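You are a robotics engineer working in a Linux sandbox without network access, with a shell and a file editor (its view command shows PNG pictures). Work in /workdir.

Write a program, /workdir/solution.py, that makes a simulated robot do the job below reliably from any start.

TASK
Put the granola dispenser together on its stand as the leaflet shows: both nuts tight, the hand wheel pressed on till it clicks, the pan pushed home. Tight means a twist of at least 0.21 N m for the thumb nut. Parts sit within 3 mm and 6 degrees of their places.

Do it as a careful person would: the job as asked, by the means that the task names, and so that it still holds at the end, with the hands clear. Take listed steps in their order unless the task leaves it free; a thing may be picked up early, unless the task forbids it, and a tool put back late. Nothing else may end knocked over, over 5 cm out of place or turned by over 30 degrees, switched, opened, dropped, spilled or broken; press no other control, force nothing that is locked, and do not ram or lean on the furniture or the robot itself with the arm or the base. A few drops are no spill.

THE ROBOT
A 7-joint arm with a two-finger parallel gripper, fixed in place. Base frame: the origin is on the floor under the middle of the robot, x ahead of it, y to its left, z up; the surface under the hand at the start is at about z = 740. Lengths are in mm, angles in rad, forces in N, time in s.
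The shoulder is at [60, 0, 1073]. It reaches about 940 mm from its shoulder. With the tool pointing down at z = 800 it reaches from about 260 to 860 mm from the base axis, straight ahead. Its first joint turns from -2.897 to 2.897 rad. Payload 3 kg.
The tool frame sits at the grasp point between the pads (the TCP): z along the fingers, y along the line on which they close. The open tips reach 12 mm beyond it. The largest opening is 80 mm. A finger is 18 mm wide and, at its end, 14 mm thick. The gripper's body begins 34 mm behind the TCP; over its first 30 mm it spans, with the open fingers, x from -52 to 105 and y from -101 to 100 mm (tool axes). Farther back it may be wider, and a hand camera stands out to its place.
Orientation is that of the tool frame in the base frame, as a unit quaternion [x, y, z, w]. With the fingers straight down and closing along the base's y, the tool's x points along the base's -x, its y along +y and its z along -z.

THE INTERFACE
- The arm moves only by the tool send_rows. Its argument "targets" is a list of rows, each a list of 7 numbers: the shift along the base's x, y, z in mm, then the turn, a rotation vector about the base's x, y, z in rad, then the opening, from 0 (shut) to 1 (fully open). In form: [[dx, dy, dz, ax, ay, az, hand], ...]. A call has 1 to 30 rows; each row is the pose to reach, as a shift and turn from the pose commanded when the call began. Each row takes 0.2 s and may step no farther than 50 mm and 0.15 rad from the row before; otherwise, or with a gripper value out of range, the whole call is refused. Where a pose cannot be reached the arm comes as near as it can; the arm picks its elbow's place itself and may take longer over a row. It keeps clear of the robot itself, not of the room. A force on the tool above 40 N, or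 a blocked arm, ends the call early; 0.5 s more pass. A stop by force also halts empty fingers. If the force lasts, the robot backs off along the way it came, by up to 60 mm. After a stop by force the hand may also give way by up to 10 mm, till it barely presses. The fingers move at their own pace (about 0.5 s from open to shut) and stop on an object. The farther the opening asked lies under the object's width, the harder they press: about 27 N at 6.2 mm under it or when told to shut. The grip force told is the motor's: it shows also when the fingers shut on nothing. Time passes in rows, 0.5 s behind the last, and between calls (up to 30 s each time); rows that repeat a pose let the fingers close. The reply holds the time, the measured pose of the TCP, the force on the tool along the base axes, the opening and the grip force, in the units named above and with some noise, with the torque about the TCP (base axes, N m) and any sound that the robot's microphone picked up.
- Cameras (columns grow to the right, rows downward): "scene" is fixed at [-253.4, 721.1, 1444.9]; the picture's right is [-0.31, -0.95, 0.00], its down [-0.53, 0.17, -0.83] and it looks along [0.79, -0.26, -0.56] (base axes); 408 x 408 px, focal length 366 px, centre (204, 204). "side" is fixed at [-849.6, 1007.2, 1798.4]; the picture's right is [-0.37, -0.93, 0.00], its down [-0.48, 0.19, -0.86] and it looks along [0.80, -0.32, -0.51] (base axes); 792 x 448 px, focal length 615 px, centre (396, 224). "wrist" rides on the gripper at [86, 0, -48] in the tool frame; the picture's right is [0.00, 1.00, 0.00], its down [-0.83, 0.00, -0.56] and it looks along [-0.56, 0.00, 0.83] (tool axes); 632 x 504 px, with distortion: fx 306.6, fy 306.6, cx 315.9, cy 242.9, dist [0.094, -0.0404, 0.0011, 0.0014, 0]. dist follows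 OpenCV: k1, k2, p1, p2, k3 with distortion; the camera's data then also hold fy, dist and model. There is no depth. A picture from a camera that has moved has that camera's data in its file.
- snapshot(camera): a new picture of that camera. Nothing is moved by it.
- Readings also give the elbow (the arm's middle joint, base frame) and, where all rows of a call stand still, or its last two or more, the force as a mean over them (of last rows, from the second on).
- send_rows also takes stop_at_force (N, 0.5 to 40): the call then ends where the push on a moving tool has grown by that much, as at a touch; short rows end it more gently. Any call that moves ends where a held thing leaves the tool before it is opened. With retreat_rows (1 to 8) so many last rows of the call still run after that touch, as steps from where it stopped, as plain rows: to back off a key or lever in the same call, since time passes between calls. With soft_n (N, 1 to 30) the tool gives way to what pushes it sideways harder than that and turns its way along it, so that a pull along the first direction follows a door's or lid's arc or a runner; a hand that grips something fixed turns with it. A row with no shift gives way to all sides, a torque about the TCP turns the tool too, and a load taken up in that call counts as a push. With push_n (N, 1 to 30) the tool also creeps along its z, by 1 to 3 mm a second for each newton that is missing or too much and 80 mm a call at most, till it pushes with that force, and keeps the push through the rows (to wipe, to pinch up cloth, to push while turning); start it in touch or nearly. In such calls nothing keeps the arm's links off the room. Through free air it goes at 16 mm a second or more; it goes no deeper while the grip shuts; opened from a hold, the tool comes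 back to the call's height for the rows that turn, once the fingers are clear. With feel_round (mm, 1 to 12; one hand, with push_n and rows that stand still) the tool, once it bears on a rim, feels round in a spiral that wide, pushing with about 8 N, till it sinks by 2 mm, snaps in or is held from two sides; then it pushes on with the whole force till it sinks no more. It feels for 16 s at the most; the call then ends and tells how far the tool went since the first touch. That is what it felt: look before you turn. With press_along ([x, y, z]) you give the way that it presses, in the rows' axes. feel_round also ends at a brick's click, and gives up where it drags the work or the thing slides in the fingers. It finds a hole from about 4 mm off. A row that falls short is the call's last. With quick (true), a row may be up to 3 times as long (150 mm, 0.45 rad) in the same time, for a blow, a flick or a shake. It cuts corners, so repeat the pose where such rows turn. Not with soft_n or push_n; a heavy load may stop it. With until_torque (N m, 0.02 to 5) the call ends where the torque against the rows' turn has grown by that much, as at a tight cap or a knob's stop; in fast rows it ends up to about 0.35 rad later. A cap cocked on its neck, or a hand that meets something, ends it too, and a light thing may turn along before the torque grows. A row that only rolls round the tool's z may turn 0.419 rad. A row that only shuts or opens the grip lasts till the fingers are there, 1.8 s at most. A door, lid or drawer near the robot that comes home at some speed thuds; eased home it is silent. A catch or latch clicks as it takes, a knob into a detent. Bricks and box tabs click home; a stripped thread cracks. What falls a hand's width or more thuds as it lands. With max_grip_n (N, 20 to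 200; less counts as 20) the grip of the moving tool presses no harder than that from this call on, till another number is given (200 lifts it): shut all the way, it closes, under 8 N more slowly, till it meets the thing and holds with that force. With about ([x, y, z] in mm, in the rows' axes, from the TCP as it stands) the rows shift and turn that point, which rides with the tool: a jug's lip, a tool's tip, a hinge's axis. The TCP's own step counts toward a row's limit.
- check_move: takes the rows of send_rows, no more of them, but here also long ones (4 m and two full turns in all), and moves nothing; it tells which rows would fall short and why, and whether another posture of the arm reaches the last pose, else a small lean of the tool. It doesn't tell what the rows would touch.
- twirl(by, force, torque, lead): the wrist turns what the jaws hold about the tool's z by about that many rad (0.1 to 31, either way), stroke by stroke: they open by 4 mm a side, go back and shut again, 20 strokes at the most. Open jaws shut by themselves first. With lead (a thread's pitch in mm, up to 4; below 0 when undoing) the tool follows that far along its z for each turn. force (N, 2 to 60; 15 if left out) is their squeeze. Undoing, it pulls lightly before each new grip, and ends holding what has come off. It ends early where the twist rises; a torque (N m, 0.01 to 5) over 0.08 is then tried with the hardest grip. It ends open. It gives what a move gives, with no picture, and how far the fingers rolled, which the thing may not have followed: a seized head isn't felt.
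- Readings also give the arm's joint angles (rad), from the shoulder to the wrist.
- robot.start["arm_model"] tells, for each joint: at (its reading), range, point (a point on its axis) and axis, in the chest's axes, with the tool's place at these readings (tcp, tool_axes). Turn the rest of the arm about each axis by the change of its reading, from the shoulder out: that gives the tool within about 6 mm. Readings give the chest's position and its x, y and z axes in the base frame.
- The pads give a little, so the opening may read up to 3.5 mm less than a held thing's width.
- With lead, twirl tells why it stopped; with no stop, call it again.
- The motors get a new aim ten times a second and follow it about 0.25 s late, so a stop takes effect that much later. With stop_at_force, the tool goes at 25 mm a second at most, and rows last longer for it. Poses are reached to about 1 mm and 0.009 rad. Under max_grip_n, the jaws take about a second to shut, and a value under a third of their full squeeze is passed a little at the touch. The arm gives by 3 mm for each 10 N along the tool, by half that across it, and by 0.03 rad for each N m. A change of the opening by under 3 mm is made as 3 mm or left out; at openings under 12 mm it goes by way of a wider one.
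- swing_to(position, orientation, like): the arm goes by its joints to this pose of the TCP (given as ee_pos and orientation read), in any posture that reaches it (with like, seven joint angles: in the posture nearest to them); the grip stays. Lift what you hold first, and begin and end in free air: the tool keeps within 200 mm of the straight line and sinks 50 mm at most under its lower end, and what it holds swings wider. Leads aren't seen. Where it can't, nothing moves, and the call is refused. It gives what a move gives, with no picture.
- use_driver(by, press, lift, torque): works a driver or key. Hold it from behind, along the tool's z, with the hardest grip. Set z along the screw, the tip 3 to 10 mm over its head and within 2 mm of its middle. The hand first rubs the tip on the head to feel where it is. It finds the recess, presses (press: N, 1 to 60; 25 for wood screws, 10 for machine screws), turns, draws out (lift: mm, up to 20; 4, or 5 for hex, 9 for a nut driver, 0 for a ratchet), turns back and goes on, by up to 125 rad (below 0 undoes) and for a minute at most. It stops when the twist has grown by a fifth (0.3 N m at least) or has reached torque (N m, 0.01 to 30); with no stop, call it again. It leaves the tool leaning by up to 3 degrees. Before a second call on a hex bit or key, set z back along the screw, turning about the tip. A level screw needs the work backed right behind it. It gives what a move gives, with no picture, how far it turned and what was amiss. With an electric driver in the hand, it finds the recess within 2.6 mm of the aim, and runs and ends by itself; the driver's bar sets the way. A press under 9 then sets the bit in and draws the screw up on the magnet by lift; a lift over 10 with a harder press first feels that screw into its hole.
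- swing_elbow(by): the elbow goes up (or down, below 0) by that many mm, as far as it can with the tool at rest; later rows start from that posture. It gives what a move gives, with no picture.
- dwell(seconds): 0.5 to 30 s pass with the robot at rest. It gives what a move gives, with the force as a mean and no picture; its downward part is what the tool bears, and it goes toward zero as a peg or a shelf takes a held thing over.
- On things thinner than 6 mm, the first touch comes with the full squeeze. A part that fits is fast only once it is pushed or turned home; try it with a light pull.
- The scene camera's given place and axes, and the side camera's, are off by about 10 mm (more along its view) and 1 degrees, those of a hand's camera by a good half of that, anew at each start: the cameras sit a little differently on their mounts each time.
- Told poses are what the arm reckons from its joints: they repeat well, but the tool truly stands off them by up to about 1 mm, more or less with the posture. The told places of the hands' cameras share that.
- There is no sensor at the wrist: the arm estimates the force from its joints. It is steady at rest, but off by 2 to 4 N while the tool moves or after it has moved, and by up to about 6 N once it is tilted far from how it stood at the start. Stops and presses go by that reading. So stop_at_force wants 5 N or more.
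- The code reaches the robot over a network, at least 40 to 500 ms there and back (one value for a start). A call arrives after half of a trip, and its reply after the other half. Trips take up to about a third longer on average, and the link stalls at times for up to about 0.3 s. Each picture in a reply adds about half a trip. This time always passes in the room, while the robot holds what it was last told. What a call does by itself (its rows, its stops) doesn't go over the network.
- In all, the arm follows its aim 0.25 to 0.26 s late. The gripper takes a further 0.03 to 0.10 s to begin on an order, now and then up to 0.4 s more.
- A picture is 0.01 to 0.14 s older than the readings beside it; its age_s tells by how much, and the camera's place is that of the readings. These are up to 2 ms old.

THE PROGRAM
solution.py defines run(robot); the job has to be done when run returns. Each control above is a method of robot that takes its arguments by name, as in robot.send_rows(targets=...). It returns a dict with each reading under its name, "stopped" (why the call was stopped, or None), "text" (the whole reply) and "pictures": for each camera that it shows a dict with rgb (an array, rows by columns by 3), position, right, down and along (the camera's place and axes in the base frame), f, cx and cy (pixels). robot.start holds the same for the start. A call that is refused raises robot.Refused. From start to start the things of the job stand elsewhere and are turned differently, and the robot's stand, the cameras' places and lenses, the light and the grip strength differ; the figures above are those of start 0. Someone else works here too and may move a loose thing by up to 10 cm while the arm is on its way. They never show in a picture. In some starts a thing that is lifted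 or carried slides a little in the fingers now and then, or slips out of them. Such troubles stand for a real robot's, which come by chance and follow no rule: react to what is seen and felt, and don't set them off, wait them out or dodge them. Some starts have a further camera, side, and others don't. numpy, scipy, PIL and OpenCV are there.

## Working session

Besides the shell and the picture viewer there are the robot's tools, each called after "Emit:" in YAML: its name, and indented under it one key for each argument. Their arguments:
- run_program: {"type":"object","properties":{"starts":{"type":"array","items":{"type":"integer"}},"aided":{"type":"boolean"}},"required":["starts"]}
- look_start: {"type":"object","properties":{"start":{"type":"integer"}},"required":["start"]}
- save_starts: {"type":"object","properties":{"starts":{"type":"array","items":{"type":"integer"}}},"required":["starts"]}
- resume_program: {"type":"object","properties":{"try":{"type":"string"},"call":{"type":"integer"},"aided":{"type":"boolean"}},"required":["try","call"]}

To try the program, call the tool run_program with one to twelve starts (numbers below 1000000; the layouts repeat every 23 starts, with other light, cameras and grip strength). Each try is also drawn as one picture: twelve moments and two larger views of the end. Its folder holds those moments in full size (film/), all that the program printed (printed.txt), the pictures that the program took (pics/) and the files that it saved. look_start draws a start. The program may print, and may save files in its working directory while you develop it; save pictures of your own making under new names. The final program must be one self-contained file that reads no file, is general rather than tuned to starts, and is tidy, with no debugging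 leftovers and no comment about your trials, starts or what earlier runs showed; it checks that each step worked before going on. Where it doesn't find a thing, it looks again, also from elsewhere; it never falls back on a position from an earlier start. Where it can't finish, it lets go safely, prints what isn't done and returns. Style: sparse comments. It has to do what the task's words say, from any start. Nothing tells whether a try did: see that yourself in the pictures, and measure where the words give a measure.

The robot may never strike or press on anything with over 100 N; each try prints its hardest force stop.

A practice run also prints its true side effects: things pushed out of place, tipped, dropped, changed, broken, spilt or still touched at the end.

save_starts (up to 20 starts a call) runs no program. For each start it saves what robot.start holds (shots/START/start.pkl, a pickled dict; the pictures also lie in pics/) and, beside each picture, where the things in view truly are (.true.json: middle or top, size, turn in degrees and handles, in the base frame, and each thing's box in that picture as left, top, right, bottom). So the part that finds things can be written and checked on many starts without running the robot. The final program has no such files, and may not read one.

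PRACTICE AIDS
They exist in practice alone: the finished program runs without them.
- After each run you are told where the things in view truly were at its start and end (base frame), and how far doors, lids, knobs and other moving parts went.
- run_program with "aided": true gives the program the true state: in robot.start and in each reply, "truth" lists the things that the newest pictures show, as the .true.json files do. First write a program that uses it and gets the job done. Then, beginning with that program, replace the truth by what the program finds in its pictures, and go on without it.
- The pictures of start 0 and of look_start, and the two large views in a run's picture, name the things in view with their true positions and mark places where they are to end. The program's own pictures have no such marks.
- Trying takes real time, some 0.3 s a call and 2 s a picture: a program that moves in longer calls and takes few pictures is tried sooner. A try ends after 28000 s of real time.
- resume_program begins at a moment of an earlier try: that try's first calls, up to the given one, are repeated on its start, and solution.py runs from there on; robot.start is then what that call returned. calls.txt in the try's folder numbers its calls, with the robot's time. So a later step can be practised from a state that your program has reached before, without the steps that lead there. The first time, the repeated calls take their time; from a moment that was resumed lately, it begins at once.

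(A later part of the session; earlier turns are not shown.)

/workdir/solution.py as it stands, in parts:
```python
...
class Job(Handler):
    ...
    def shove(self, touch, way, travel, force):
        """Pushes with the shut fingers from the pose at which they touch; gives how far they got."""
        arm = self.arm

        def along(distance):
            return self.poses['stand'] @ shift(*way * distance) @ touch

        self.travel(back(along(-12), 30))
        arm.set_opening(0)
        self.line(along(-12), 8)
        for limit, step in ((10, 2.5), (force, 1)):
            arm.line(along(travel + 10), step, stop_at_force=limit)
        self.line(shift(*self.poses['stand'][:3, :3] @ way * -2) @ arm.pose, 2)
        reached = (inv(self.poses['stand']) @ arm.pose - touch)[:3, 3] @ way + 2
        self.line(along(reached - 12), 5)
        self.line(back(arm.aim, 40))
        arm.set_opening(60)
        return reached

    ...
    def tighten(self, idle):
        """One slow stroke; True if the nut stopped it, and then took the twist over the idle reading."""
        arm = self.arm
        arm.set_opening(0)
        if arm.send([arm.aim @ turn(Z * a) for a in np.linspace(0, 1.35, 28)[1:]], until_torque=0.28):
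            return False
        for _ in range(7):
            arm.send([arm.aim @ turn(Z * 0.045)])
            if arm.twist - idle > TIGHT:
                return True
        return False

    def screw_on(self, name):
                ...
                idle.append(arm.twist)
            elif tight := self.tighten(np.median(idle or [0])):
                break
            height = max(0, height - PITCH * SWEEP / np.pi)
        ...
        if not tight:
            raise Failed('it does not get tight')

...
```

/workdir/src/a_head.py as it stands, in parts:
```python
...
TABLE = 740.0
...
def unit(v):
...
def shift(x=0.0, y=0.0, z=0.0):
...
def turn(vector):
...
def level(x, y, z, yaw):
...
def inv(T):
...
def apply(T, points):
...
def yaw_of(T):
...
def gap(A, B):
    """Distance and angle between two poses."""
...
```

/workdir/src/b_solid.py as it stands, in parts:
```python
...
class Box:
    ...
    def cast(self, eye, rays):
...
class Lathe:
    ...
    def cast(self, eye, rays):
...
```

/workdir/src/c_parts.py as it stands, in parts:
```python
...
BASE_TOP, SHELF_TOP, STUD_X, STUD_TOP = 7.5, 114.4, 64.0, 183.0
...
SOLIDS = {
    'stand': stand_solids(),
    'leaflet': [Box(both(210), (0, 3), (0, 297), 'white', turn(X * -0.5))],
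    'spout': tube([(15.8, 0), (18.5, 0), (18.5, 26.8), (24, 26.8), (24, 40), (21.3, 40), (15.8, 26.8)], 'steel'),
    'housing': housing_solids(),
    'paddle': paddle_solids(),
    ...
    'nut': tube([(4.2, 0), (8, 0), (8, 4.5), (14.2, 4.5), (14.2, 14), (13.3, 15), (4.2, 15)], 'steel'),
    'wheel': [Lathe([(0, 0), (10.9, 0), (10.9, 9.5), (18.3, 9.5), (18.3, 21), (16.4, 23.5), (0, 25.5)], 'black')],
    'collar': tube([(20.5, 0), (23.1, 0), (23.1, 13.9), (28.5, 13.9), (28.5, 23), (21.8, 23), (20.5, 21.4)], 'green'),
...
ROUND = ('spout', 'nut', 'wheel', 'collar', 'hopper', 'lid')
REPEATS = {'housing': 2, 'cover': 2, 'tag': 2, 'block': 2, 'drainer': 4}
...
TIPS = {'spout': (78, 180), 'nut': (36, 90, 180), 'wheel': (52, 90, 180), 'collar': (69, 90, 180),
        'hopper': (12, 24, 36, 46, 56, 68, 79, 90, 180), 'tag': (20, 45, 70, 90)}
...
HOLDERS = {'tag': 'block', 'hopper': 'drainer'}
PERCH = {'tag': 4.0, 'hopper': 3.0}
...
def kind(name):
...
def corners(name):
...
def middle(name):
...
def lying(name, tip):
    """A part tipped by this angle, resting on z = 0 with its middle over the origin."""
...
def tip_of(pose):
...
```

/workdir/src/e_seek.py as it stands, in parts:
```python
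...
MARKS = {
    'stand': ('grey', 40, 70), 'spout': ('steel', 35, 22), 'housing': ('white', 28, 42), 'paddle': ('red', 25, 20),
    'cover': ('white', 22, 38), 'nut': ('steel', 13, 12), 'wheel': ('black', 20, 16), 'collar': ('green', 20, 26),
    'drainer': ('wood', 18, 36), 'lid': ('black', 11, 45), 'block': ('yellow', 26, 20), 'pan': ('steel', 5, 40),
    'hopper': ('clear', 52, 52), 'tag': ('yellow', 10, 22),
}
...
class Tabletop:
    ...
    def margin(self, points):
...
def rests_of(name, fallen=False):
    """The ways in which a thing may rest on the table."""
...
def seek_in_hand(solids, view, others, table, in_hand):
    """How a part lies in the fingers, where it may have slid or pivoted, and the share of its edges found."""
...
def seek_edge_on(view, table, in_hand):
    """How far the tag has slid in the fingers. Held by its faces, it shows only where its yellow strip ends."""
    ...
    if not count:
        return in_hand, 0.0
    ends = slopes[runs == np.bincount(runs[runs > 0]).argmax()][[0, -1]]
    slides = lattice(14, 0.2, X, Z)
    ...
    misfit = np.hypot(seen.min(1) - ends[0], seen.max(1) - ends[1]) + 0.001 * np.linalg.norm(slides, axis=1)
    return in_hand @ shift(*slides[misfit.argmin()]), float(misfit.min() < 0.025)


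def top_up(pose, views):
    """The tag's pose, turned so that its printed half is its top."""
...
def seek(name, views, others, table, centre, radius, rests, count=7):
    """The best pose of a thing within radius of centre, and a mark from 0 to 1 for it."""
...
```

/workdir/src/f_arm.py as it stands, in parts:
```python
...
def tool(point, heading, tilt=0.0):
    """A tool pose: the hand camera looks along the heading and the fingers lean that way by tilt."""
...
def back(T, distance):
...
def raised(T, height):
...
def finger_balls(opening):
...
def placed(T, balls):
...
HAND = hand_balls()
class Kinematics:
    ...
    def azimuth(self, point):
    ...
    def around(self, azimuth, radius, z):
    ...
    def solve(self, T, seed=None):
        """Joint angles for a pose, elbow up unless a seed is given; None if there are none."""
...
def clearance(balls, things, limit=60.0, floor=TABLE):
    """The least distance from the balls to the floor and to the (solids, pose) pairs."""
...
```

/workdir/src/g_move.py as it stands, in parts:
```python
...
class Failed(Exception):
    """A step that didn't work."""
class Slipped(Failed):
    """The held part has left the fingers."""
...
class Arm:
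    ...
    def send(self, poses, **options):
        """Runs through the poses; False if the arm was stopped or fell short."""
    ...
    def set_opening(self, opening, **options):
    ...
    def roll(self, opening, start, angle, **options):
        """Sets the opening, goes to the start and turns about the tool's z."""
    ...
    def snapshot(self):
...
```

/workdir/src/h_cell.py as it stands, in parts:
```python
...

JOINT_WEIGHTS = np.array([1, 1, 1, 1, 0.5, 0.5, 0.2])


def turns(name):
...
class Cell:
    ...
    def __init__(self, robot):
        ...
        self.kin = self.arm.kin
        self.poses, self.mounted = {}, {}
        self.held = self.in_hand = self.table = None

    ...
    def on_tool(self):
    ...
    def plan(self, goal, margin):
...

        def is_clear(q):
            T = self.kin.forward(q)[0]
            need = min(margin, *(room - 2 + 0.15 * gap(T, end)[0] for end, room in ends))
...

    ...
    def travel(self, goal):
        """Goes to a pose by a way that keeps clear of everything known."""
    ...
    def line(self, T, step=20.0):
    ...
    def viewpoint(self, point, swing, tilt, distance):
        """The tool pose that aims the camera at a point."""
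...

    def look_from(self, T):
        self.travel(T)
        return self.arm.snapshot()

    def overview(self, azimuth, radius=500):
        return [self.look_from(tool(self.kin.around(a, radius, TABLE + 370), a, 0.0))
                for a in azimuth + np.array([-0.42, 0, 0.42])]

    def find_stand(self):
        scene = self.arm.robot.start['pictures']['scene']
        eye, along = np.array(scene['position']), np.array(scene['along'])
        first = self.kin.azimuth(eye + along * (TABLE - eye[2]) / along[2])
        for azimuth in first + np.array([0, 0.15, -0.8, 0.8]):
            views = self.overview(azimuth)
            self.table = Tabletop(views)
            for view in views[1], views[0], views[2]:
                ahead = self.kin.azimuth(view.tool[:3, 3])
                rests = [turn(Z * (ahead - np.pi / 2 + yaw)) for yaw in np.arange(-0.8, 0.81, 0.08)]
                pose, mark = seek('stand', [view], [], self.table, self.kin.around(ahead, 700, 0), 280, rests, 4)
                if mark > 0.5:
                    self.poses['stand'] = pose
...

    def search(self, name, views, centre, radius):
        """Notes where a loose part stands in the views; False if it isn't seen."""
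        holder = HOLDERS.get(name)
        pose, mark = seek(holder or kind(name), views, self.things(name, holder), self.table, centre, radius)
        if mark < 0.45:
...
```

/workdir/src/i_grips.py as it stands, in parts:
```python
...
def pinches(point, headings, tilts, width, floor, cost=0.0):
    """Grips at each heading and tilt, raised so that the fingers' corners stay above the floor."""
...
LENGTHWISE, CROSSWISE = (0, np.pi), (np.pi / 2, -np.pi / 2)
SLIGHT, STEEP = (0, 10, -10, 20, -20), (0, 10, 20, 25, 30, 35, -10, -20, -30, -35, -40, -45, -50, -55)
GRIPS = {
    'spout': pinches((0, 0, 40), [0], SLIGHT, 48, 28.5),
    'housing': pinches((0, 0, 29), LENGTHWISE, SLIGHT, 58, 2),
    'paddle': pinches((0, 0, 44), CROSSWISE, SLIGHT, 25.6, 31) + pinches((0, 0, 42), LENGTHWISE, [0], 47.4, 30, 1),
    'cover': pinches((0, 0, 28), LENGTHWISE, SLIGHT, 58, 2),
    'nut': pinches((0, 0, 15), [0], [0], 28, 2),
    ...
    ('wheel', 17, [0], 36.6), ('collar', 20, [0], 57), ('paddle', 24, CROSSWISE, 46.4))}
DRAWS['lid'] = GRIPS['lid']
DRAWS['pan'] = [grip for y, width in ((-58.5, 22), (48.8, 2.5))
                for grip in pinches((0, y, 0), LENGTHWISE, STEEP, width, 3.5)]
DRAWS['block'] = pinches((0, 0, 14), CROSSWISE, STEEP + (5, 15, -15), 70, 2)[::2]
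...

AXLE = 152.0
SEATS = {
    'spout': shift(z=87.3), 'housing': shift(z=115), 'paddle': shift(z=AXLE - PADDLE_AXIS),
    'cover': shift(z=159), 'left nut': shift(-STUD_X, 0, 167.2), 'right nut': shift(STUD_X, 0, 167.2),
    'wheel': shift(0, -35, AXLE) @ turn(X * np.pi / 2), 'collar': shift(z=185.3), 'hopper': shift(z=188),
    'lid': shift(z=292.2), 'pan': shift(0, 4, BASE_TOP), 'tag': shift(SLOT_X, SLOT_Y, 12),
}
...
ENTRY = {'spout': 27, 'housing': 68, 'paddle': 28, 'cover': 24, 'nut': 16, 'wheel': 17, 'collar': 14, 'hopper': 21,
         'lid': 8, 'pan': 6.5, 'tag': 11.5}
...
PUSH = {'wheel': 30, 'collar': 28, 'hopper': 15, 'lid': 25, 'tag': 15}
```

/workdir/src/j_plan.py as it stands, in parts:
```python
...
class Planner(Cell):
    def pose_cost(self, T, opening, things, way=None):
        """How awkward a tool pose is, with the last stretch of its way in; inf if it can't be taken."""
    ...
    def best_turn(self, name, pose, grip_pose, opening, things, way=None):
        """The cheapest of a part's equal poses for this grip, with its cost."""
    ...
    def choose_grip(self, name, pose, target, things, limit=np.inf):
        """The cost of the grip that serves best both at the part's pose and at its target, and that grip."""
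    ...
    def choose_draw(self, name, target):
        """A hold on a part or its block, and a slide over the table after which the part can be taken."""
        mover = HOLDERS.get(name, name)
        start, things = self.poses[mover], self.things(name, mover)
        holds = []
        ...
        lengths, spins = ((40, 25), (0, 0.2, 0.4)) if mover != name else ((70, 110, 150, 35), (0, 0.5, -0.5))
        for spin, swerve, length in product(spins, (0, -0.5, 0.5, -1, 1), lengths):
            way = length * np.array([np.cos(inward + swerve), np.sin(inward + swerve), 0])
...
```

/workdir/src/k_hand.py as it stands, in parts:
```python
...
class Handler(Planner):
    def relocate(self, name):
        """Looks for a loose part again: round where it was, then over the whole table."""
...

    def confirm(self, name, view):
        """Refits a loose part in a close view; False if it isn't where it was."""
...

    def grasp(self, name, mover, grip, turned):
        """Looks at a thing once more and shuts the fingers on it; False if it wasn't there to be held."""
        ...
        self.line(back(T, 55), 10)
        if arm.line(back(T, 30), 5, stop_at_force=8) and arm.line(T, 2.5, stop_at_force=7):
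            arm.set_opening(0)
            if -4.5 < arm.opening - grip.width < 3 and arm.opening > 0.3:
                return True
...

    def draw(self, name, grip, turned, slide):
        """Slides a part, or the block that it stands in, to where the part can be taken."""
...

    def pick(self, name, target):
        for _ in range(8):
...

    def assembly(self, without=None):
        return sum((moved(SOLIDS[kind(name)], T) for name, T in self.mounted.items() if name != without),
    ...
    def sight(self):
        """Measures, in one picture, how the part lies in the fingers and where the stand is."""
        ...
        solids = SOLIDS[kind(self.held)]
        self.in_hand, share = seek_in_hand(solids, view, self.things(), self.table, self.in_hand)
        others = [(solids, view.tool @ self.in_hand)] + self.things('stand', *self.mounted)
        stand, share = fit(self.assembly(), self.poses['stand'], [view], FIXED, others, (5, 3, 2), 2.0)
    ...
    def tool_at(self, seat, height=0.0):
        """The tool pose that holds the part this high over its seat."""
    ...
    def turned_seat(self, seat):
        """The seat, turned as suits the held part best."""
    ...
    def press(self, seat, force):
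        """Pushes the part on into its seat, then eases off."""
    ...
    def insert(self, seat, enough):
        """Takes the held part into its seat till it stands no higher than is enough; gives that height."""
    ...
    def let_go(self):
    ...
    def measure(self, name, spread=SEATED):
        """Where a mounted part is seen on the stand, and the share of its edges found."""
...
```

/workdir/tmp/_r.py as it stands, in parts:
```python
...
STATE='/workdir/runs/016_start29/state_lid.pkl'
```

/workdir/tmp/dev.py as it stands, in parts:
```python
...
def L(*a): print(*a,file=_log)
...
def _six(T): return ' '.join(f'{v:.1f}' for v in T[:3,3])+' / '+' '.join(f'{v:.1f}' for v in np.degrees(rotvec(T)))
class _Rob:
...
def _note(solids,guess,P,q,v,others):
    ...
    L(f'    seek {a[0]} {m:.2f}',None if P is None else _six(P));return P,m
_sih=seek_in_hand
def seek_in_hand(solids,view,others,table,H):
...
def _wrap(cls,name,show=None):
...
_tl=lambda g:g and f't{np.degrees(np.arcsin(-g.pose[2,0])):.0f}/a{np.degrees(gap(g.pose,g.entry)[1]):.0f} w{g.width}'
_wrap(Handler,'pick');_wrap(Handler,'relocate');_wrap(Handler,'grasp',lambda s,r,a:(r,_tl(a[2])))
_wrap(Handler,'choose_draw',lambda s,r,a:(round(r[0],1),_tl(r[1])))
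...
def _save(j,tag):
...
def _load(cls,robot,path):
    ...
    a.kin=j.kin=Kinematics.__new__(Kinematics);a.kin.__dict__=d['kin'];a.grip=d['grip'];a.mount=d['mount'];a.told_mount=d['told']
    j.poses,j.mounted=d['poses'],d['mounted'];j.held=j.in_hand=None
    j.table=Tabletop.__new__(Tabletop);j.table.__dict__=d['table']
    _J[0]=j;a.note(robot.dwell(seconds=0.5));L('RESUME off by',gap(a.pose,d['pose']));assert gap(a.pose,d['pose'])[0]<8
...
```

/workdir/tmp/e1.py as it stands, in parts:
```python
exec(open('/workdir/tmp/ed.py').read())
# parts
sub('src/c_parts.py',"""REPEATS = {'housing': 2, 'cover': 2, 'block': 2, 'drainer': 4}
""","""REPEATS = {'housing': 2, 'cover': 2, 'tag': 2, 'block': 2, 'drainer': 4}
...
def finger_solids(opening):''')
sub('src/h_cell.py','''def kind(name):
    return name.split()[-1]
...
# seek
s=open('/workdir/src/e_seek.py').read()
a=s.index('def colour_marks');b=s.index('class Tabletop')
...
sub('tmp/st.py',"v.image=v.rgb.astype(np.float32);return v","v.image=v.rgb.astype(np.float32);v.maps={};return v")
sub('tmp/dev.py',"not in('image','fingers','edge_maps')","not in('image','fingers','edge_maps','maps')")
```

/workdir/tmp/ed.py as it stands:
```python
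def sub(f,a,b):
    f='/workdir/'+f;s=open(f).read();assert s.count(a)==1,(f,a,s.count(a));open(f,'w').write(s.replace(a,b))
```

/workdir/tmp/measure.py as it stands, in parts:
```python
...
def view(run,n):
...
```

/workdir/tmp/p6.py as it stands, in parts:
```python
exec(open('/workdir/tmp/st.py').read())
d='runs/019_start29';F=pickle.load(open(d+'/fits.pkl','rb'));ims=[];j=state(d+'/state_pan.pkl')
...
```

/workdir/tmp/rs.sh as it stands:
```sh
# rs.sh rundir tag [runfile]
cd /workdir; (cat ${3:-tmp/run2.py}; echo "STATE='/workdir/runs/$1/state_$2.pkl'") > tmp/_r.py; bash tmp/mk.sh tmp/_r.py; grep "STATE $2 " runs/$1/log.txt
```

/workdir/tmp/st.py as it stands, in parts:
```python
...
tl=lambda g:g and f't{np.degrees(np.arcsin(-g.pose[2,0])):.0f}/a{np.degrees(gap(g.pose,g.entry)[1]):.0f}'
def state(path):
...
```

```bash
cd /workdir; cat > tmp/e2.py <<'EOF'
exec(open('/workdir/tmp/ed.py').read())
sub('src/c_parts.py',"(16.4, 23.5), (0, 25.5)]","(16.4, 23.5), (3, 25.2), (0, 25.5)]")
# cell
sub('src/h_cell.py',"        self.poses, self.mounted = {}, {}\n","        self.poses, self.mounted, self.clues = {}, {}, {}\n")
sub('src/h_cell.py',"""
        def is_clear(q):""","""        if ends[1][1] < 0:
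            return None

        def is_clear(q):""")
s=open('/workdir/src/h_cell.py').read()
a=s.index('    def look_from');b=s.index('    def overview')
s=s[:a]+'''    def look_from(self, T):
        self.travel(T)
        return self.arm.snapshot()

    def look_at(self, point, distance, ways, count, without=None):
        """Pictures of a point from the first few ways (swing, tilt) that leave room and show it."""
        views = []
        for way, farther in product(ways, (0, 50, 100)):
            T = self.viewpoint(point, *way, distance + farther)
            joints, eye = self.kin.solve(T), (T @ self.arm.mount)[:3, 3]
            if joints is None or any(gap(T, view.tool)[1] < 0.1 for view in views):
                continue
            free = cast(self.things(without), eye, unit(point - eye)[None])[0][0] > np.linalg.norm(point - eye) - 35
            if free and clearance(self.kin.balls(joints, self.on_tool()), self.things()) > 25 and self.plan(T, 14):
                views.append(self.look_from(T))
            if len(views) == count:
                break
        return views

'''+s[b:]
a=s.index('    def search')
s=s[:a]+'''    def holder(self, name):
        """The block that a part stands in, if any."""
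        block = HOLDERS.get(name)
        return block if block in self.poses and gap(self.poses[name], self.poses[block])[0] < 8 else None

    def record(self, name, pose):
        """Notes a pose; of several that look alike, the one with its x level or along the stand's."""
        if kind(name) in ROUND and abs(pose[2, 2]) < 0.995:
            pose = pose @ turn(Z * np.arctan2(-pose[2, 0], pose[2, 1]))
        elif REPEATS.get(name) == 2 and pose[:3, 0] @ self.poses['stand'][:3, 0] < 0:
            pose = pose @ turn(Z * np.pi)
        self.poses[name] = pose

    def forget(self, name):
        if name in self.poses:
            self.clues[name] = [self.poses.pop(name)]

    def search(self, name, views, centre, radius, fallen=False):
        """Notes where a loose part is in the views; False if it isn't seen."""
        holder = None if fallen else HOLDERS.get(name)
        what = holder or kind(name)
        pose, mark = seek(what, views, self.things(name, holder), self.table, centre, radius, rests_of(what, fallen))
        if mark < (0.35 if fallen else 0.45):
            return False
        self.record(holder or name, pose)
        if holder:
            self.poses[name] = raised(self.poses[holder], PERCH[name])
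        return True

    def study(self, name, centre, guesses):
        """Looks at a part from two sides and near by; gives its pose, near one of the guesses, and a mark."""
        views = self.look_at(centre, 150 + 3 * MARKS[kind(name)][2], SIDES, 2, name)
        if not views:
            raise Failed('it cannot be seen from near by')
        pose, mark = seek_closely(kind(name), views, self.things(name), self.table, guesses)
        return top_up(pose, views) if name == 'tag' else pose, mark

    def inspect(self, name):
        """Notes just how a loose part lies; False if it isn't there after all."""
        centre = apply(self.poses[name], middle(name))
        pose, mark = self.study(name, centre, [shift(*centre[:2], TABLE) @ T for T in rests_of(kind(name), True)])
        del self.poses[name]
        if mark > 0.5:
            self.record(name, pose)
        return mark > 0.5

    def lookouts(self, name):
        """Pictures to search, with a centre and a radius: round where the part was, then the whole table."""
        for way, pose in product(((0, -0.2), (0.7, 0.0)), self.clues.get(name, [])):
            spot = np.r_[pose[:2, 3], TABLE]
            yield self.look_at(spot, 400, [way, (0, -0.6)], 1), spot, 190
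        stand = self.poses['stand'][:3, 3]
        for swing, radius in ((0.1, 500), (-0.25, 380), (0.3, 580)):
            yield self.overview(self.kin.azimuth(stand) + swing, radius), stand, 650

    def relocate(self, name):
        self.forget(name)
        for views, centre, radius in self.lookouts(name):
            for fallen in (False, True) if views else ():
                if self.search(name, views, centre, radius, fallen) and self.inspect(name):
                    return
        raise Failed('it was not found')
'''
s=s.replace("JOINT_WEIGHTS = np.array([1, 1, 1, 1, 0.5, 0.5, 0.2])\n","JOINT_WEIGHTS = np.array([1, 1, 1, 1, 0.5, 0.5, 0.2])\nSIDES = ((-0.7, 0.1), (0.7, 0.1), (0, 0.3), (1.6, -0.1), (-1.6, -0.1), (0, -0.5), (2.7, -0.4), (0.8, -0.5))\n")
open('/workdir/src/h_cell.py','w').write(s)
# grips
sub('src/i_grips.py',"AXLE = 152.0","""# Where a part that lies on its side is pinched to stand it up, and its width there.
WAISTS = {'spout': (36, 48), 'nut': (15, 28.4), 'wheel': (18, 36.6), 'collar': (21, 57), 'tag': (33, 50)}

AXLE = 152.0""")
sub('src/i_grips.py',"'pan': shift(0, 4, BASE_TOP)","'pan': shift(0, 2, 8.3)")
# planner
s=open('/workdir/src/j_plan.py').read()
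s=s.replace("        mover = HOLDERS.get(name, name)\n","        mover = self.holder(name) or name\n")
s+='''
    def free_spots(self, name):
        """The roomiest places on the table that are within easy reach."""
        ahead, things, found = self.kin.azimuth(self.poses['stand'][:3, 3]), self.things(name), []
        for swing, radius in product(np.arange(-1, 1.01, 0.1), range(420, 740, 40)):
            spot = self.kin.around(ahead + swing, radius, TABLE)
            if self.table.margin(spot) > 75:
                found.append((clearance(np.r_[spot + 15 * Z, 0][None], things, 130, 0) - abs(radius - 580) / 6, spot))
        return [spot for _, spot in sorted(found, key=lambda f: -f[0])[:3]]

    def choose_rest(self, name, grip_pose, opening, tips, spots, limit=np.inf):
        """The cost of setting a held part down, tipped as little as can be, and the pose in which to let it go."""
        best, things = (limit, None), self.things(name)
        for tip in np.radians(tips):
            rest = lying(name, tip)
            lift = max(0, *(room - clearance(placed(rest @ grip_pose, balls), [], floor=0)
                            for balls, room in ((HAND, 4), (finger_balls(opening), 1))))
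            penalty = 14 * tip + 0.4 * lift
            if lift > (1 if name == 'tag' else 7) or penalty + 1 > best[0]:
                continue
            for spot, yaw in product(spots, np.arange(18) * np.pi / 9):
                pose = level(*spot + lift * Z, yaw) @ rest
                cost = penalty + self.pose_cost(pose @ grip_pose, opening, things)
                best = min(best, (cost, pose), key=lambda option: option[0])
        return best

    def choose_righting(self, name):
        """A grip on a fallen part, and a place where that grip leaves it upright, or at least on its side."""
        pose, (height, width), spots = self.poses[name], WAISTS[kind(name)], self.free_spots(name)
        rest, best = lying(name, tip_of(pose)), (np.inf, None, None, None)
        tips = [0] if name == 'tag' else [0, 7, 14] + [90, 100] * (pose[2, 2] < -0.5)
        for grip in pinches(apply(rest, Z * height), CROSSWISE, STEEP, width, 1.0):
            grip.pose = grip.entry = inv(rest) @ grip.pose
            cost, turned = (self.best_turn(name, pose, grip.pose, grip.opening, self.things(name)) if pose[2, 2] < -0.99
                            else (self.pose_cost(pose @ grip.pose, grip.opening, self.things()), pose))
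            cost += grip.cost
            if cost < best[0]:
                more, target = self.choose_rest(name, grip.pose, width + 9, tips, spots, best[0] - cost)
                if target is not None:
                    best = cost + more, grip, turned, target
        return best
'''
open('/workdir/src/j_plan.py','w').write(s)
# handler
s=open('/workdir/src/k_hand.py').read()
a=s.index('    def relocate');b=s.index('    def confirm')
s=s[:a]+s[b:]
s=s.replace("""        holder = HOLDERS.get(name)
        for what""","""        holder = self.holder(name)
        for what""")
s=s.replace("""        if arm.line(back(T, 30), 5, stop_at_force=8) and arm.line(T, 2.5, stop_at_force=7):
            arm.set_opening(0)
""","""        if arm.line(back(T, 30), 5, stop_at_force=8):
            arm.line(T, 2.5, stop_at_force=7)
        if gap(arm.pose, T)[0] < 2.5:
            arm.set_opening(0)
""")
s=s.replace("        mover = HOLDERS.get(name, name)\n","        mover = self.holder(name) or name\n")
a=s.index('    def pick');b=s.index('    def assembly')
s=s[:a]+'''    def lift(self, name, grip, turned):
        """Grips a part and lifts it clear; False if it wasn't there to be held."""
        if not self.grasp(name, name, grip, turned):
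            return False
        self.held, self.in_hand, self.grip = name, inv(grip.pose), grip
        self.forget(name)
        self.line(raised(self.arm.aim, 14), 4)
        self.line(raised(self.arm.aim, max(45, ENTRY[kind(name)])), 15)
        return True

    def set_down(self, target):
        name = self.held
        self.travel(raised(target @ inv(self.in_hand), 35))
        self.sight()
        self.line(raised(target @ inv(self.in_hand), 8), 6)
        self.arm.line(target @ inv(self.in_hand), 1, stop_at_force=6)
        self.poses[name] = target
        self.let_go()
        self.relocate(name)

    def pick(self, name, target):
        """Takes a part with a grip that suits its target; if need be it is first stood up or drawn nearer."""
        for _ in range(8):
            if name not in self.poses:
                self.relocate(name)
            cost, grip, turned = self.choose_grip(name, self.poses[name], target, self.things(name))
            if cost > 8 and self.poses[name][2, 2] < 0.9 and kind(name) in WAISTS:
                other, *righting, rest = self.choose_righting(name)
                if other < 2 * cost:
                    if self.lift(name, *righting):
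                        self.set_down(rest)
                    continue
            if cost > 6:
                other, *draw = self.choose_draw(name, target)
                if other < cost:
                    self.draw(name, *draw)
                    continue
            if grip is None:
                self.forget(name)
                raise Failed('no grip within reach')
            if self.lift(name, grip, turned):
                return
        raise Failed('it could not be gripped')

'''+s[b:]
s=s.replace("""        self.in_hand, share = seek_in_hand(solids, view, self.things(), self.table, self.in_hand)
""","""        if self.held == 'tag' and self.grip.width < 10:
            self.in_hand = seek_edge_on(view, self.table, self.in_hand)
        else:
            self.in_hand = seek_in_hand(solids, view, self.things(), self.table, self.in_hand)[0]
""")
open('/workdir/src/k_hand.py','w').write(s)
sub('src/e_seek.py',"        return in_hand, 0.0\n","        return in_hand\n")
sub('src/e_seek.py',"    return in_hand @ shift(*slides[misfit.argmin()]), float(misfit.min() < 0.025)","    return in_hand @ shift(*slides[misfit.argmin()]) if misfit.min() < 0.025 else in_hand")
EOF
python3 tmp/e2.py
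cat > src/l_job.py <<'EOF'


# ---------------------------------------------------------------- the steps of the leaflet

PITCH, SWEEP, NUT_GAP, TIGHT = 1.25, 0.85, 36, 0.4
ON_STUD = np.array([0.3, 0.3, 3, 0.002, 0.002, 0.002])


def sits(name, pose):
    """Whether a pose in the stand's frame is the part's place. Turns about its own axle don't count."""
    seat = SEATS[name]
    axes = [2] if kind(name) in ROUND else [1] if name == 'paddle' else [1, 2]
    return (np.linalg.norm(apply(pose, middle(name)) - apply(seat, middle(name))) < 2.5
            and all(abs(pose[:3, k] @ seat[:3, k]) > np.cos(np.radians(5)) for k in axes))


class Job(Handler):
    def put(self, name, seat=None, enough=2.0):
        if name not in self.mounted:
            seat = SEATS[name] if seat is None else seat
            self.pick(name, self.poses['stand'] @ seat)
            seat = self.turned_seat(seat)
            self.mounted[name] = seat @ shift(z=max(0, self.insert(seat, enough) - 2))
            self.let_go()

    def shove(self, touch, way, travel, force):
        """Pushes with the shut fingers from the pose at which they touch; gives how far they got."""
        arm = self.arm

        def along(distance):
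            return self.poses['stand'] @ shift(*way * distance) @ touch

        self.travel(back(along(-12), 30))
        arm.set_opening(0)
        self.line(along(-12), 8)
        for limit, step in ((10, 2.5), (force, 1)):
            arm.line(along(travel + 10), step, stop_at_force=limit)
        self.line(shift(*self.poses['stand'][:3, :3] @ way * -2) @ arm.pose, 2)
        reached = (inv(self.poses['stand']) @ arm.pose - touch)[:3, 3] @ way + 2
        self.line(along(reached - 12), 5)
        self.line(back(arm.aim, 40))
        arm.set_opening(60)
        return reached

    def press_on(self, name):
        self.arm.clicked = False
        if name not in self.mounted:
            self.pick(name, self.poses['stand'] @ SEATS[name])
            seat = self.turned_seat(SEATS[name])
            self.arm.clicked = False
            self.insert(seat, 3.0)
            if not self.arm.clicked:
                self.press(seat, PUSH[name])
            self.mounted[name] = seat
            self.let_go()
        if not self.arm.clicked:
            self.shove(tool((0, -73.5, AXLE + 11), np.pi / 2, 0.75), Y, 0, 34)

    def slide_in(self, name):
        self.put(name, shift(y=-38) @ SEATS[name])
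        self.shove(tool((0, -118.8, 25), np.pi / 2, 0.44), Y, 38, 22)
        self.mounted[name] = SEATS[name]

    def tighten(self, idle):
        """One slow stroke; True if the nut stopped it, and then took the twist over the idle reading."""
        arm = self.arm
        arm.set_opening(0)
        if arm.send([arm.aim @ turn(Z * a) for a in np.linspace(0, 1.35, 28)[1:]], until_torque=0.28):
            return False
        for _ in range(7):
            arm.send([arm.aim @ turn(Z * 0.045)])
            if arm.twist - idle > TIGHT:
                return True
        return False

    def screw_on(self, name):
        arm, grip = self.arm, GRIPS['nut'][0]
        seat = min((SEATS[name] @ turn(Z * a) for a in (0, np.pi)), key=lambda T: max(
            self.pose_cost(self.poses['stand'] @ T @ turn(Z * a) @ grip.pose, NUT_GAP, self.things(name))
            for a in (-SWEEP, 0, SWEEP)))
        if name in self.mounted:
            height = (inv(seat) @ self.mounted[name])[2, 3]
            arm.set_opening(grip.opening)
            self.travel(self.poses['stand'] @ seat @ shift(z=height + 35) @ grip.pose)
            self.line(back(arm.aim, -35), 5)
        else:
            self.pick(name, self.poses['stand'] @ SEATS[name])
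            height = self.insert(seat @ turn(Z * SWEEP), 11)
        self.held, self.grip, self.in_hand = None, grip, inv(grip.pose)

        def open_and_turn_to(angle):
            now = yaw_of(inv(self.poses['stand'] @ seat) @ arm.pose @ self.in_hand)
            arm.roll(NUT_GAP, self.tool_at(seat @ turn(Z * now), height), now - angle)

        tight, idle = False, []
        for stroke in range(45):
            self.mounted[name] = seat @ shift(z=height)
            open_and_turn_to(SWEEP)
            if stroke % 5 == 0:
                pose, share = self.measure(name, ON_STUD)
                if share > 0.55:
                    height = max(0, (inv(seat) @ pose)[2, 3])
            if height > 0.9:
                arm.roll(0, arm.aim, 2 * SWEEP, until_torque=0.5)
                idle.append(arm.twist)
            elif tight := self.tighten(np.median(idle or [0])):
                break
            height = max(0, height - PITCH * SWEEP / np.pi)
        open_and_turn_to(0)
        self.let_go()
        if not tight:
            raise Failed('it does not get tight')

    def check(self, name):
        """Whether the part is seen in its place. If it isn't, notes where it is instead."""
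        pose, share = self.measure(name)
        if share < 0.55 or not sits(name, pose):
            stand, seat = self.poses['stand'], self.mounted[name]
            leans = [0 * X] + [turn(Z * a)[:3, 0] * 0.2 for a in np.arange(8) * np.pi / 4]
            guesses = [stand @ seat @ shift(z=height) @ turn(lean)
                       for height in np.arange(-4, ENTRY[kind(name)] + 4, 12) for lean in leans]
            pose, mark = self.study(name, apply(stand @ seat, middle(name)), guesses)
            pose = inv(stand) @ pose
            if mark < 0.3 or not sits(name, pose):
                off = inv(seat) @ pose
                if mark > 0.3 and kind(name) in ('nut', 'wheel', 'pan') and off[2, 2] > 0.98 and abs(off[0, 3]) < 4:
                    self.mounted[name] = seat @ shift(z=off[2, 3])
                else:
                    del self.mounted[name]
                    self.poses[name] = stand @ pose
                    if mark < 0.45:
                        self.forget(name)
                return False
        return True

    def recover(self, error):
        """Gets the hand empty and free after a step that failed."""
        name = self.held
        if name and isinstance(error, Slipped):
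            self.held, pose = None, self.arm.pose @ self.in_hand
            self.clues[name].append(pose)
            if gap(pose, self.poses['stand'] @ SEATS[name])[0] < ENTRY[kind(name)] + 40:
                self.mounted[name] = SEATS[name]
                self.let_go()
                self.check(name)
        elif name:
            self.put_aside()
        else:
            self.arm.set_opening(max(self.arm.opening + 9, 36))
            self.arm.line(back(self.arm.pose, 40), 8, stop_at_force=10)

    def mount(self, name):
        step = {'nut': self.screw_on, 'wheel': self.press_on, 'pan': self.slide_in}.get(kind(name), self.put)
        trouble = None
        for _ in range(8):
            try:
                if trouble:
                    self.recover(trouble)
                step(name)
                if self.check(name):
                    return
                trouble = None
            except Failed as error:
                trouble = error
        raise trouble or Failed('it does not sit right')
EOF
python3 - <<'EOF'
exec(open('/workdir/tmp/ed.py').read())
sub('src/k_hand.py',"    def pick(self, name, target):",'''    def put_aside(self):
        name = self.held
        target = self.choose_rest(name, inv(self.in_hand), self.grip.width + 9, range(0, 181, 10), self.free_spots(name))[1]
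        if target is None:
            raise Failed('there is no place to set it down')
        self.set_down(target)

    def pick(self, name, target):''')
sub('tmp/dev.py',"_wrap(Handler,'relocate');","_wrap(Cell,'relocate');_wrap(Handler,'set_down');_wrap(Job,'check',lambda s,r,a:r);_wrap(Job,'recover');_wrap(Cell,'study',lambda s,r,a:(round(r[1],2),'tip',round(float(np.degrees(np.arccos(r[0][2,2])))),_six(r[0])))\n_wrap(Planner,'choose_righting',lambda s,r,a:(round(r[0],1),_tl(r[1]),r[3] is not None and _six(r[3])));")
sub('tmp/dev.py',"_sih=seek_in_hand","""_sc0=seek_closely
def seek_closely(name,views,others,table,poses):
    _quiet[0]+=1;P,m=_sc0(name,views,others,table,poses);_quiet[0]-=1
    for v in views: _note(SOLIDS[name],poses[0],P,m,v,others)
    return P,m
_sih=seek_in_hand""")
sub('tmp/dev.py',"j.held=j.in_hand=None\n","j.held=j.in_hand=None;j.clues={}\n")
sub('tmp/st.py',"j.held=j.in_hand=None\n","j.held=j.in_hand=None;j.clues={}\n")
EOF
cat > tmp/g2.py <<'EOF'
exec(open('/workdir/tmp/st.py').read())
for run in ('016_start29','016_start1'):
    j=state(f'runs/{run}/state_survey.pkl')
    print(run,[np.round(s) for s in j.free_spots('spout')])
    for name in ('spout','left nut','wheel','collar','tag','hopper'):
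        P0=j.poses[name]
        for tip in [t for t in TIPS[kind(name)] if t>30 and (name not in('tag','hopper') or t in(56,90,180))]:
          for yaw in (0.3,2.5):
            P=shift(*P0[:2,3],TABLE)@turn(Z*yaw)@lying(name,np.radians(tip))
            if name in HOLDERS: P=shift(*j.free_spots(name)[0][:2]-P[:2,3])@P
            j.record(name,P);t=time.time()
            c,g,_=j.choose_grip(name,j.poses[name],j.poses['stand']@SEATS[name],j.things(name));t1=time.time()
            r=j.choose_righting(name) if kind(name) in WAISTS else (0,None,None,None)
            print(name,tip,yaw,'direct',round(c,1),tl(g),f'{t1-t:.0f}s','| right',round(r[0],1),r[1] and (round(np.degrees(np.arcsin(-(r[2]@r[1].pose)[2,0]))),round(np.degrees(np.arcsin(-(r[3]@r[1].pose)[2,0]))),round(np.degrees(tip_of(r[3]))),round(apply(r[3],corners(name))[:,2].min()-TABLE,1)),f'{time.time()-t1:.0f}s')
        j.poses[name]=P0
    break
EOF
timeout 570 python3 tmp/g2.py
```

```text
016_start29 [array([445., 434., 740.]), array([400., 470., 740.]), array([419., 404., 740.])]Traceback (most recent call last):
  File "/workdir/tmp/g2.py", line 13, in <module>
    r=j.choose_righting(name) if kind(name) in WAISTS else (0,None,None,None)
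      ~~~~~~~~~~~~~~~~~^^^^^^
  File "/workdir/src/j_plan.py", line 104, in choose_righting
    tips = [0] if name == 'tag' else [0, 7, 14] + [90, 100] * (pose[2, 2] < -0.5)
                                                  ~~~~~~~~~~^~~~~~~~~~~~~~~~~~~~~
TypeError: can't multiply sequence by non-int of type 'numpy.bool'
```

```bash
cd /workdir; sed -i "s/\[0, 7, 14\] + \[90, 100\] \* (pose\[2, 2\] < -0.5)/[0, 7, 14] if pose[2, 2] > -0.5 else [90, 100]/" src/j_plan.py; timeout 570 python3 tmp/g2.py
```

```text
016_start29 [array([445., 434., 740.]), array([400., 470., 740.]), array([419., 404., 740.])]
spout 78 0.3 direct 6.0 t20/a0 2s | right 3.1 (20, -58, 0, np.float64(0.0)) 4s
spout 78 2.5 direct 5.9 t20/a0 2s | right 4.4 (-45, 33, 0, np.float64(0.0)) 3s
spout 180 0.3 direct inf None 3s | right 30.7 (30, -50, 100, np.float64(0.0)) 20s
spout 180 2.5 direct inf None 3s | right 30.7 (30, -50, 100, np.float64(0.0)) 20s
left nut 36 0.3 direct inf None 0s | right 2.6 (0, -36, 0, np.float64(0.0)) 4s
left nut 36 2.5 direct 1.4 t0/a0 0s | right 2.5 (0, -36, 0, np.float64(0.0)) 3s
left nut 90 0.3 direct inf None 0s | right 10.4 (30, -46, 14, np.float64(0.0)) 3s
left nut 90 2.5 direct inf None 0s | right 11.3 (-45, 31, 14, np.float64(0.8)) 2s
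left nut 180 0.3 direct inf None 1s | right 33.4 (30, -50, 100, np.float64(2.1)) 14s
left nut 180 2.5 direct inf None 1s | right 33.4 (30, -50, 100, np.float64(2.1)) 14s
wheel 52 0.3 direct 3.4 t-40/a0 1s | right 2.4 (10, -42, 0, np.float64(0.0)) 2s
wheel 52 2.5 direct inf None 0s | right 2.5 (-30, 22, 0, np.float64(0.0)) 4s
wheel 90 0.3 direct inf None 0s | right 8.1 (30, -46, 14, np.float64(0.0)) 5s
wheel 90 2.5 direct inf None 1s | right inf None 1s
wheel 180 0.3 direct inf None 1s | right 31.6 (25, -55, 100, np.float64(4.0)) 16s
wheel 180 2.5 direct inf None 1s | right 31.5 (25, -55, 100, np.float64(4.0)) 17s
collar 69 0.3 direct 2.1 t20/a0 1s | right 3.2 (25, -44, 0, np.float64(0.0)) 4s
collar 69 2.5 direct 2.1 t20/a0 2s | right 3.1 (-45, 24, 0, np.float64(0.0)) 5s
collar 90 0.3 direct inf None 1s | right 6.2 (35, -48, 7, np.float64(0.0)) 7s
collar 90 2.5 direct inf None 2s | right 6.5 (-55, 28, 7, np.float64(0.0)) 6s
collar 180 0.3 direct inf None 3s | right 28.4 (25, -55, 100, np.float64(0.0)) 19s
collar 180 2.5 direct inf None 4s | right 28.4 (25, -55, 100, np.float64(0.0)) 19s
tag 90 0.3 direct inf None 1s | right 6.7 (30, -60, 0, np.float64(0.0)) 1s
tag 90 2.5 direct inf None 0s | right 6.8 (30, -60, 0, np.float64(0.0)) 1s
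hopper 56 0.3 direct 1.3 t0/a0 1s | right 0 None 0s
hopper 56 2.5 direct 4.0 t25/a0 5s | right 0 None 0s
hopper 90 0.3 direct 2.1 t10/a0 4s | right 0 None 0s
hopper 90 2.5 direct inf None 0s | right 0 None 0s
hopper 180 0.3 direct inf None 9s | right 0 None 0s
hopper 180 2.5 direct inf None 9s | right 0 None 0s
```

```bash
cd /workdir; python3 - <<'EOF'
exec(open('/workdir/tmp/ed.py').read())
sub('src/j_plan.py',"tips = [0] if name == 'tag' else [0, 7, 14] if pose[2, 2] > -0.5 else [90, 100]","tips = (0, 90, -90) if name == 'tag' else (0, 7, 14, 90, 100)")
sub('src/j_plan.py',"penalty = 14 * tip + 0.4 * lift","penalty = 14 * abs(tip) + 0.4 * lift")
sub('src/i_grips.py',"DRAWS['lid'] = GRIPS['lid']\n","DRAWS['lid'] = GRIPS['lid']\nDRAWS['hopper'] = pinches((0, 0, 9), [0], (90, 75, 105, -90, -75, -105), 38.8, -20, -3)\n")
sub('src/j_plan.py',"""        for spin, swerve""","""        if start[2, 2] < 0.9:
            lengths, spins = (70, 140), (0.9, -0.9, 1.8, -1.8)
        for spin, swerve""")
EOF
cat > tmp/_x.py <<'EOF'

def tipped_drop(j,name,tip,h):
    j.pick(name,j.poses['stand']@SEATS[name])
    best=min(((j.pose_cost(level(*s+h*Z,a)@lying(name,np.radians(tip))@turn(Z*b)@inv(j.in_hand),60,j.things())+0.01*i,i,level(*s+h*Z,a)@lying(name,np.radians(tip))@turn(Z*b)) for i,(s,a,b) in enumerate(product(j.free_spots(name)[:1],np.arange(12)*np.pi/6,(np.pi/2,-np.pi/2,0,np.pi)[:2 if name!='tag' else 4]))),key=lambda c:c[0])
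    L('NOTE drop',name,best[0])
    j.travel(best[2]@inv(j.in_hand));j.arm.set_opening(70)
    j.recover(Slipped())

def run(robot):
    j=_load(Job,_Rob(robot),STATE)
    for name,tip,h in TESTS:
        try:
            tipped_drop(j,name,tip,h)
            j.pick(name,j.poses['stand']@SEATS[name])
            j.put_aside();_save(j,name.replace(' ',''))
        except Exception:
            L(_tb.format_exc());print('failed',name,_tb.format_exc()[-200:])
            if j.held: j.held=None;j.arm.set_opening(70)
TESTS=[('spout',70,40),('left nut',70,50),('tag',25,60)]
EOF
bash tmp/rs.sh 016_start29 survey tmp/_x.py
```

```text
built
STATE survey call 15
```

Emit:
resume_program:
  try: "016_start29"
  call: 15

```text
start 29: the program ran to its end; ended at 613 s after 265 calls; force stops 0; side effects: none; picture: runs/021_start29/film.png
truly, at the start (base frame, mm): steel spout middle [560.0, 102.0, 760.0], turned -61.0 degrees; wheel housing middle [611.0, 344.0, 762.0], turned -117.0 degrees; housing cover middle [732.0, 358.0, 760.0], turned -93.0 degrees; paddle wheel middle [735.0, 232.0, 761.0], turned -89.0 degrees; sealing collar middle [512.0, -54.0, 751.0], turned -56.0 degrees; clear hopper middle [867.0, -159.0, 799.0], turned -80.0 degrees; hopper lid middle [797.0, -316.0, 756.0], turned -81.0 degrees; spill pan middle [832.0, 395.0, 748.0], turned 0.0 degrees; granola name tag middle [841.0, 242.0, 764.0], turned -87.0 degrees; thumb nut middle [514.0, -246.0, 747.0], turned -81.0 degrees; thumb nut middle [523.0, -319.0, 747.0], turned -65.0 degrees; black hand wheel middle [631.0, -201.0, 753.0], turned -125.0 degrees
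truly, at the end (base frame, mm): steel spout middle [400.0, 470.0, 760.0], turned 163.0 degrees; wheel housing middle [611.0, 344.0, 762.0], turned -117.0 degrees; housing cover middle [732.0, 358.0, 760.0], turned -93.0 degrees; paddle wheel middle [735.0, 232.0, 761.0], turned -89.0 degrees; sealing collar middle [512.0, -54.0, 751.0], turned -56.0 degrees; clear hopper middle [867.0, -159.0, 799.0], turned -80.0 degrees; hopper lid middle [797.0, -316.0, 756.0], turned -81.0 degrees; spill pan middle [832.0, 395.0, 748.0], turned 0.0 degrees; granola name tag middle [506.0, 112.0, 742.0], turned 100.0 degrees; thumb nut middle [569.0, -499.0, 747.0], turned 35.0 degrees; thumb nut middle [523.0, -319.0, 747.0], turned -65.0 degrees; black hand wheel middle [631.0, -197.0, 753.0], turned -123.0 degrees; card block middle [831.0, 204.0, 747.0], turned -64.0 degrees; draining block middle [867.0, -159.0, 751.0], turned -80.0 degrees
failed left nut y", line 1843, in g
    try: r=f(self,*a,**k)
           ~^^^^^^^^^^^^^
  File "solution.py", line 1522, in pick
    raise Failed('it could not be gripped')
<run_path>.Failed: it could not be gripped

failed tag tion.py", line 1843, in g
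    try: r=f(self,*a,**k)
           ~^^^^^^^^^^^^^
  File "solution.py", line 1519, in pick
    raise Failed('no grip within reach')
<run_path>.Failed: no grip within reach
```

```bash
cd /workdir; cat > tmp/mid.sh <<'EOF'
grep -vE "^  #|^    fit|^  File|^    [a-z~^]|^     |^Trace|^sight$|^study [a-z ]*$|^grasp [a-z ]*$|^choose_[a-z]* [a-z ]*$|^(lower|feel|press|measure|check)( [a-z0-9. ]*)?$" $1/log.txt | sed 's/np.float64//g; s/ stand .*//' | sed -E 's/([0-9]\.[0-9][0-9])[0-9]+/\1/g' | cut -c1-130
EOF
bash tmp/mid.sh runs/021_start29 | head -110
```

```text
RESUME off by ((0.70), (0.00))
pick spout
grasp -> (True, 't0/a0 w48')
NOTE drop spout 0.65
recover
pick spout
relocate spout
study -> ((0.34), 'tip', 74, '699.1 157.0 759.5 / 73.6 -0.1 -0.1')
study -> ((0.78), 'tip', 180, '441.0 376.0 779.6 / 179.9 0.0 -0.3')
choose_righting -> ((31.2), 't-30/a0 w48', '431.2 418.8 770.6 / 95.5 -34.7 -29.2')
grasp -> (True, 't-30/a0 w48')
set_down
sight -> in hand 0.1 -12.4 2.3 / -0.5 0.1 -0.0
relocate spout
study -> ((0.79), 'tip', 77, '441.9 435.0 758.0 / 73.2 -26.9 -31.9')
choose_righting -> ((2.6), 't-57/a0 w48', '418.6 403.7 740.0 / 0.0 0.0 -40.0')
grasp -> (True, 't-57/a0 w48')
set_down
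sight -> in hand 0.4 -0.4 0.2 / 0.4 -0.3 -0.0
relocate spout
study -> ((0.89), 'tip', 0, '418.7 403.6 739.9 / 0.0 -0.0 -0.0')
grasp -> (True, 't0/a0 w48')
set_down
sight -> in hand 0.1 -0.5 -0.2 / -0.4 0.1 0.0
relocate spout
study -> ((0.88), 'tip', 0, '400.5 469.8 740.0 / 0.0 0.0 0.0')
STATE spout call 94
pick left nut
grasp -> (True, 't0/a0 w28')
NOTE drop left nut 0.81
recover
pick left nut
relocate left nut
study -> ((0.45), 'tip', 161, '670.9 -50.9 753.5 / -170.6 0.0 26.9')
study -> ((0.6), 'tip', 90, '630.1 -199.1 754.1 / 82.5 42.7 42.7')
choose_righting -> ((10.6), 't-65/a0 w28.4', '508.1 111.7 744.8 / 11.6 -9.8 -79.6')
grasp -> (False, 't-65/a0 w28.4')
choose_righting -> ((10.6), 't-65/a0 w28.4', '508.1 111.7 744.8 / 11.6 -9.8 -79.6')
grasp -> (False, 't-65/a0 w28.4')
choose_righting -> ((10.6), 't-65/a0 w28.4', '508.1 111.7 744.9 / 11.6 -9.8 -79.6')
grasp -> (False, 't-65/a0 w28.4')
choose_righting -> ((10.6), 't-65/a0 w28.4', '508.1 111.7 744.9 / 11.6 -9.8 -79.6')
grasp -> (False, 't-65/a0 w28.4')
choose_righting -> ((10.6), 't-65/a0 w28.4', '508.1 111.7 744.9 / 11.6 -9.8 -79.6')
grasp -> (False, 't-65/a0 w28.4')
choose_righting -> ((10.7), 't-65/a0 w28.4', '508.1 111.7 744.9 / 11.6 -9.8 -79.6')
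grasp -> (False, 't-65/a0 w28.4')
choose_righting -> ((10.6), 't-65/a0 w28.4', '508.1 111.7 744.9 / 11.6 -9.8 -79.6')
grasp -> (False, 't-65/a0 w28.4')
choose_righting -> ((10.7), 't-65/a0 w28.4', '508.1 111.7 744.9 / 11.6 -9.8 -79.6')
grasp -> (False, 't-65/a0 w28.4')
pick RAISED Failed('it could not be gripped')
<run_path>.Failed: it could not be gripped

pick tag
choose_draw -> ((6.7), 't-15/a0 w70')
grasp -> (True, 't-15/a0 w70')
grasp -> (True, 't-20/a0 w4')
NOTE drop tag 0.83
recover
pick tag
relocate tag
study -> ((0.23), 'tip', 70, '810.5 204.1 741.5 / 43.4 69.4 99.1')
study -> ((0.87), 'tip', 90, '565.1 -409.1 741.2 / 77.1 -55.1 -55.3')
choose_righting -> ((7.7), 't-60/a0 w50', '493.0 155.4 740.0 / 0.0 0.0 -80.0')
grasp -> (False, 't-60/a0 w50')
choose_righting -> ((26.7), 't-55/a0 w50', '526.0 114.8 742.0 / 73.7 -61.9 -61.9')
grasp -> (True, 't-55/a0 w50')
set_down
sight -> in hand -0.1 -1.3 0.3 / -1.9 0.6 0.0
relocate tag
study -> ((0.78), 'tip', 90, '525.3 115.6 741.3 / 73.6 -62.1 -62.0')
choose_righting -> ((25.5), 't-80/a0 w50', '526.0 114.8 742.0 / 73.7 -61.9 -61.9')
grasp -> (False, 't-80/a0 w50')
choose_righting -> ((25.9), 't-70/a0 w50', '526.0 114.8 742.0 / 73.7 -61.9 -61.9')
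grasp -> (False, 't-70/a0 w50')
choose_righting -> ((27.5), 't-50/a0 w50', '526.0 114.8 742.0 / 73.7 -61.9 -61.9')
grasp -> (False, 't-50/a0 w50')
choose_righting -> (inf, None, False)
choose_draw -> (inf, None)
pick RAISED Failed('no grip within reach')
<run_path>.Failed: no grip within reach
```

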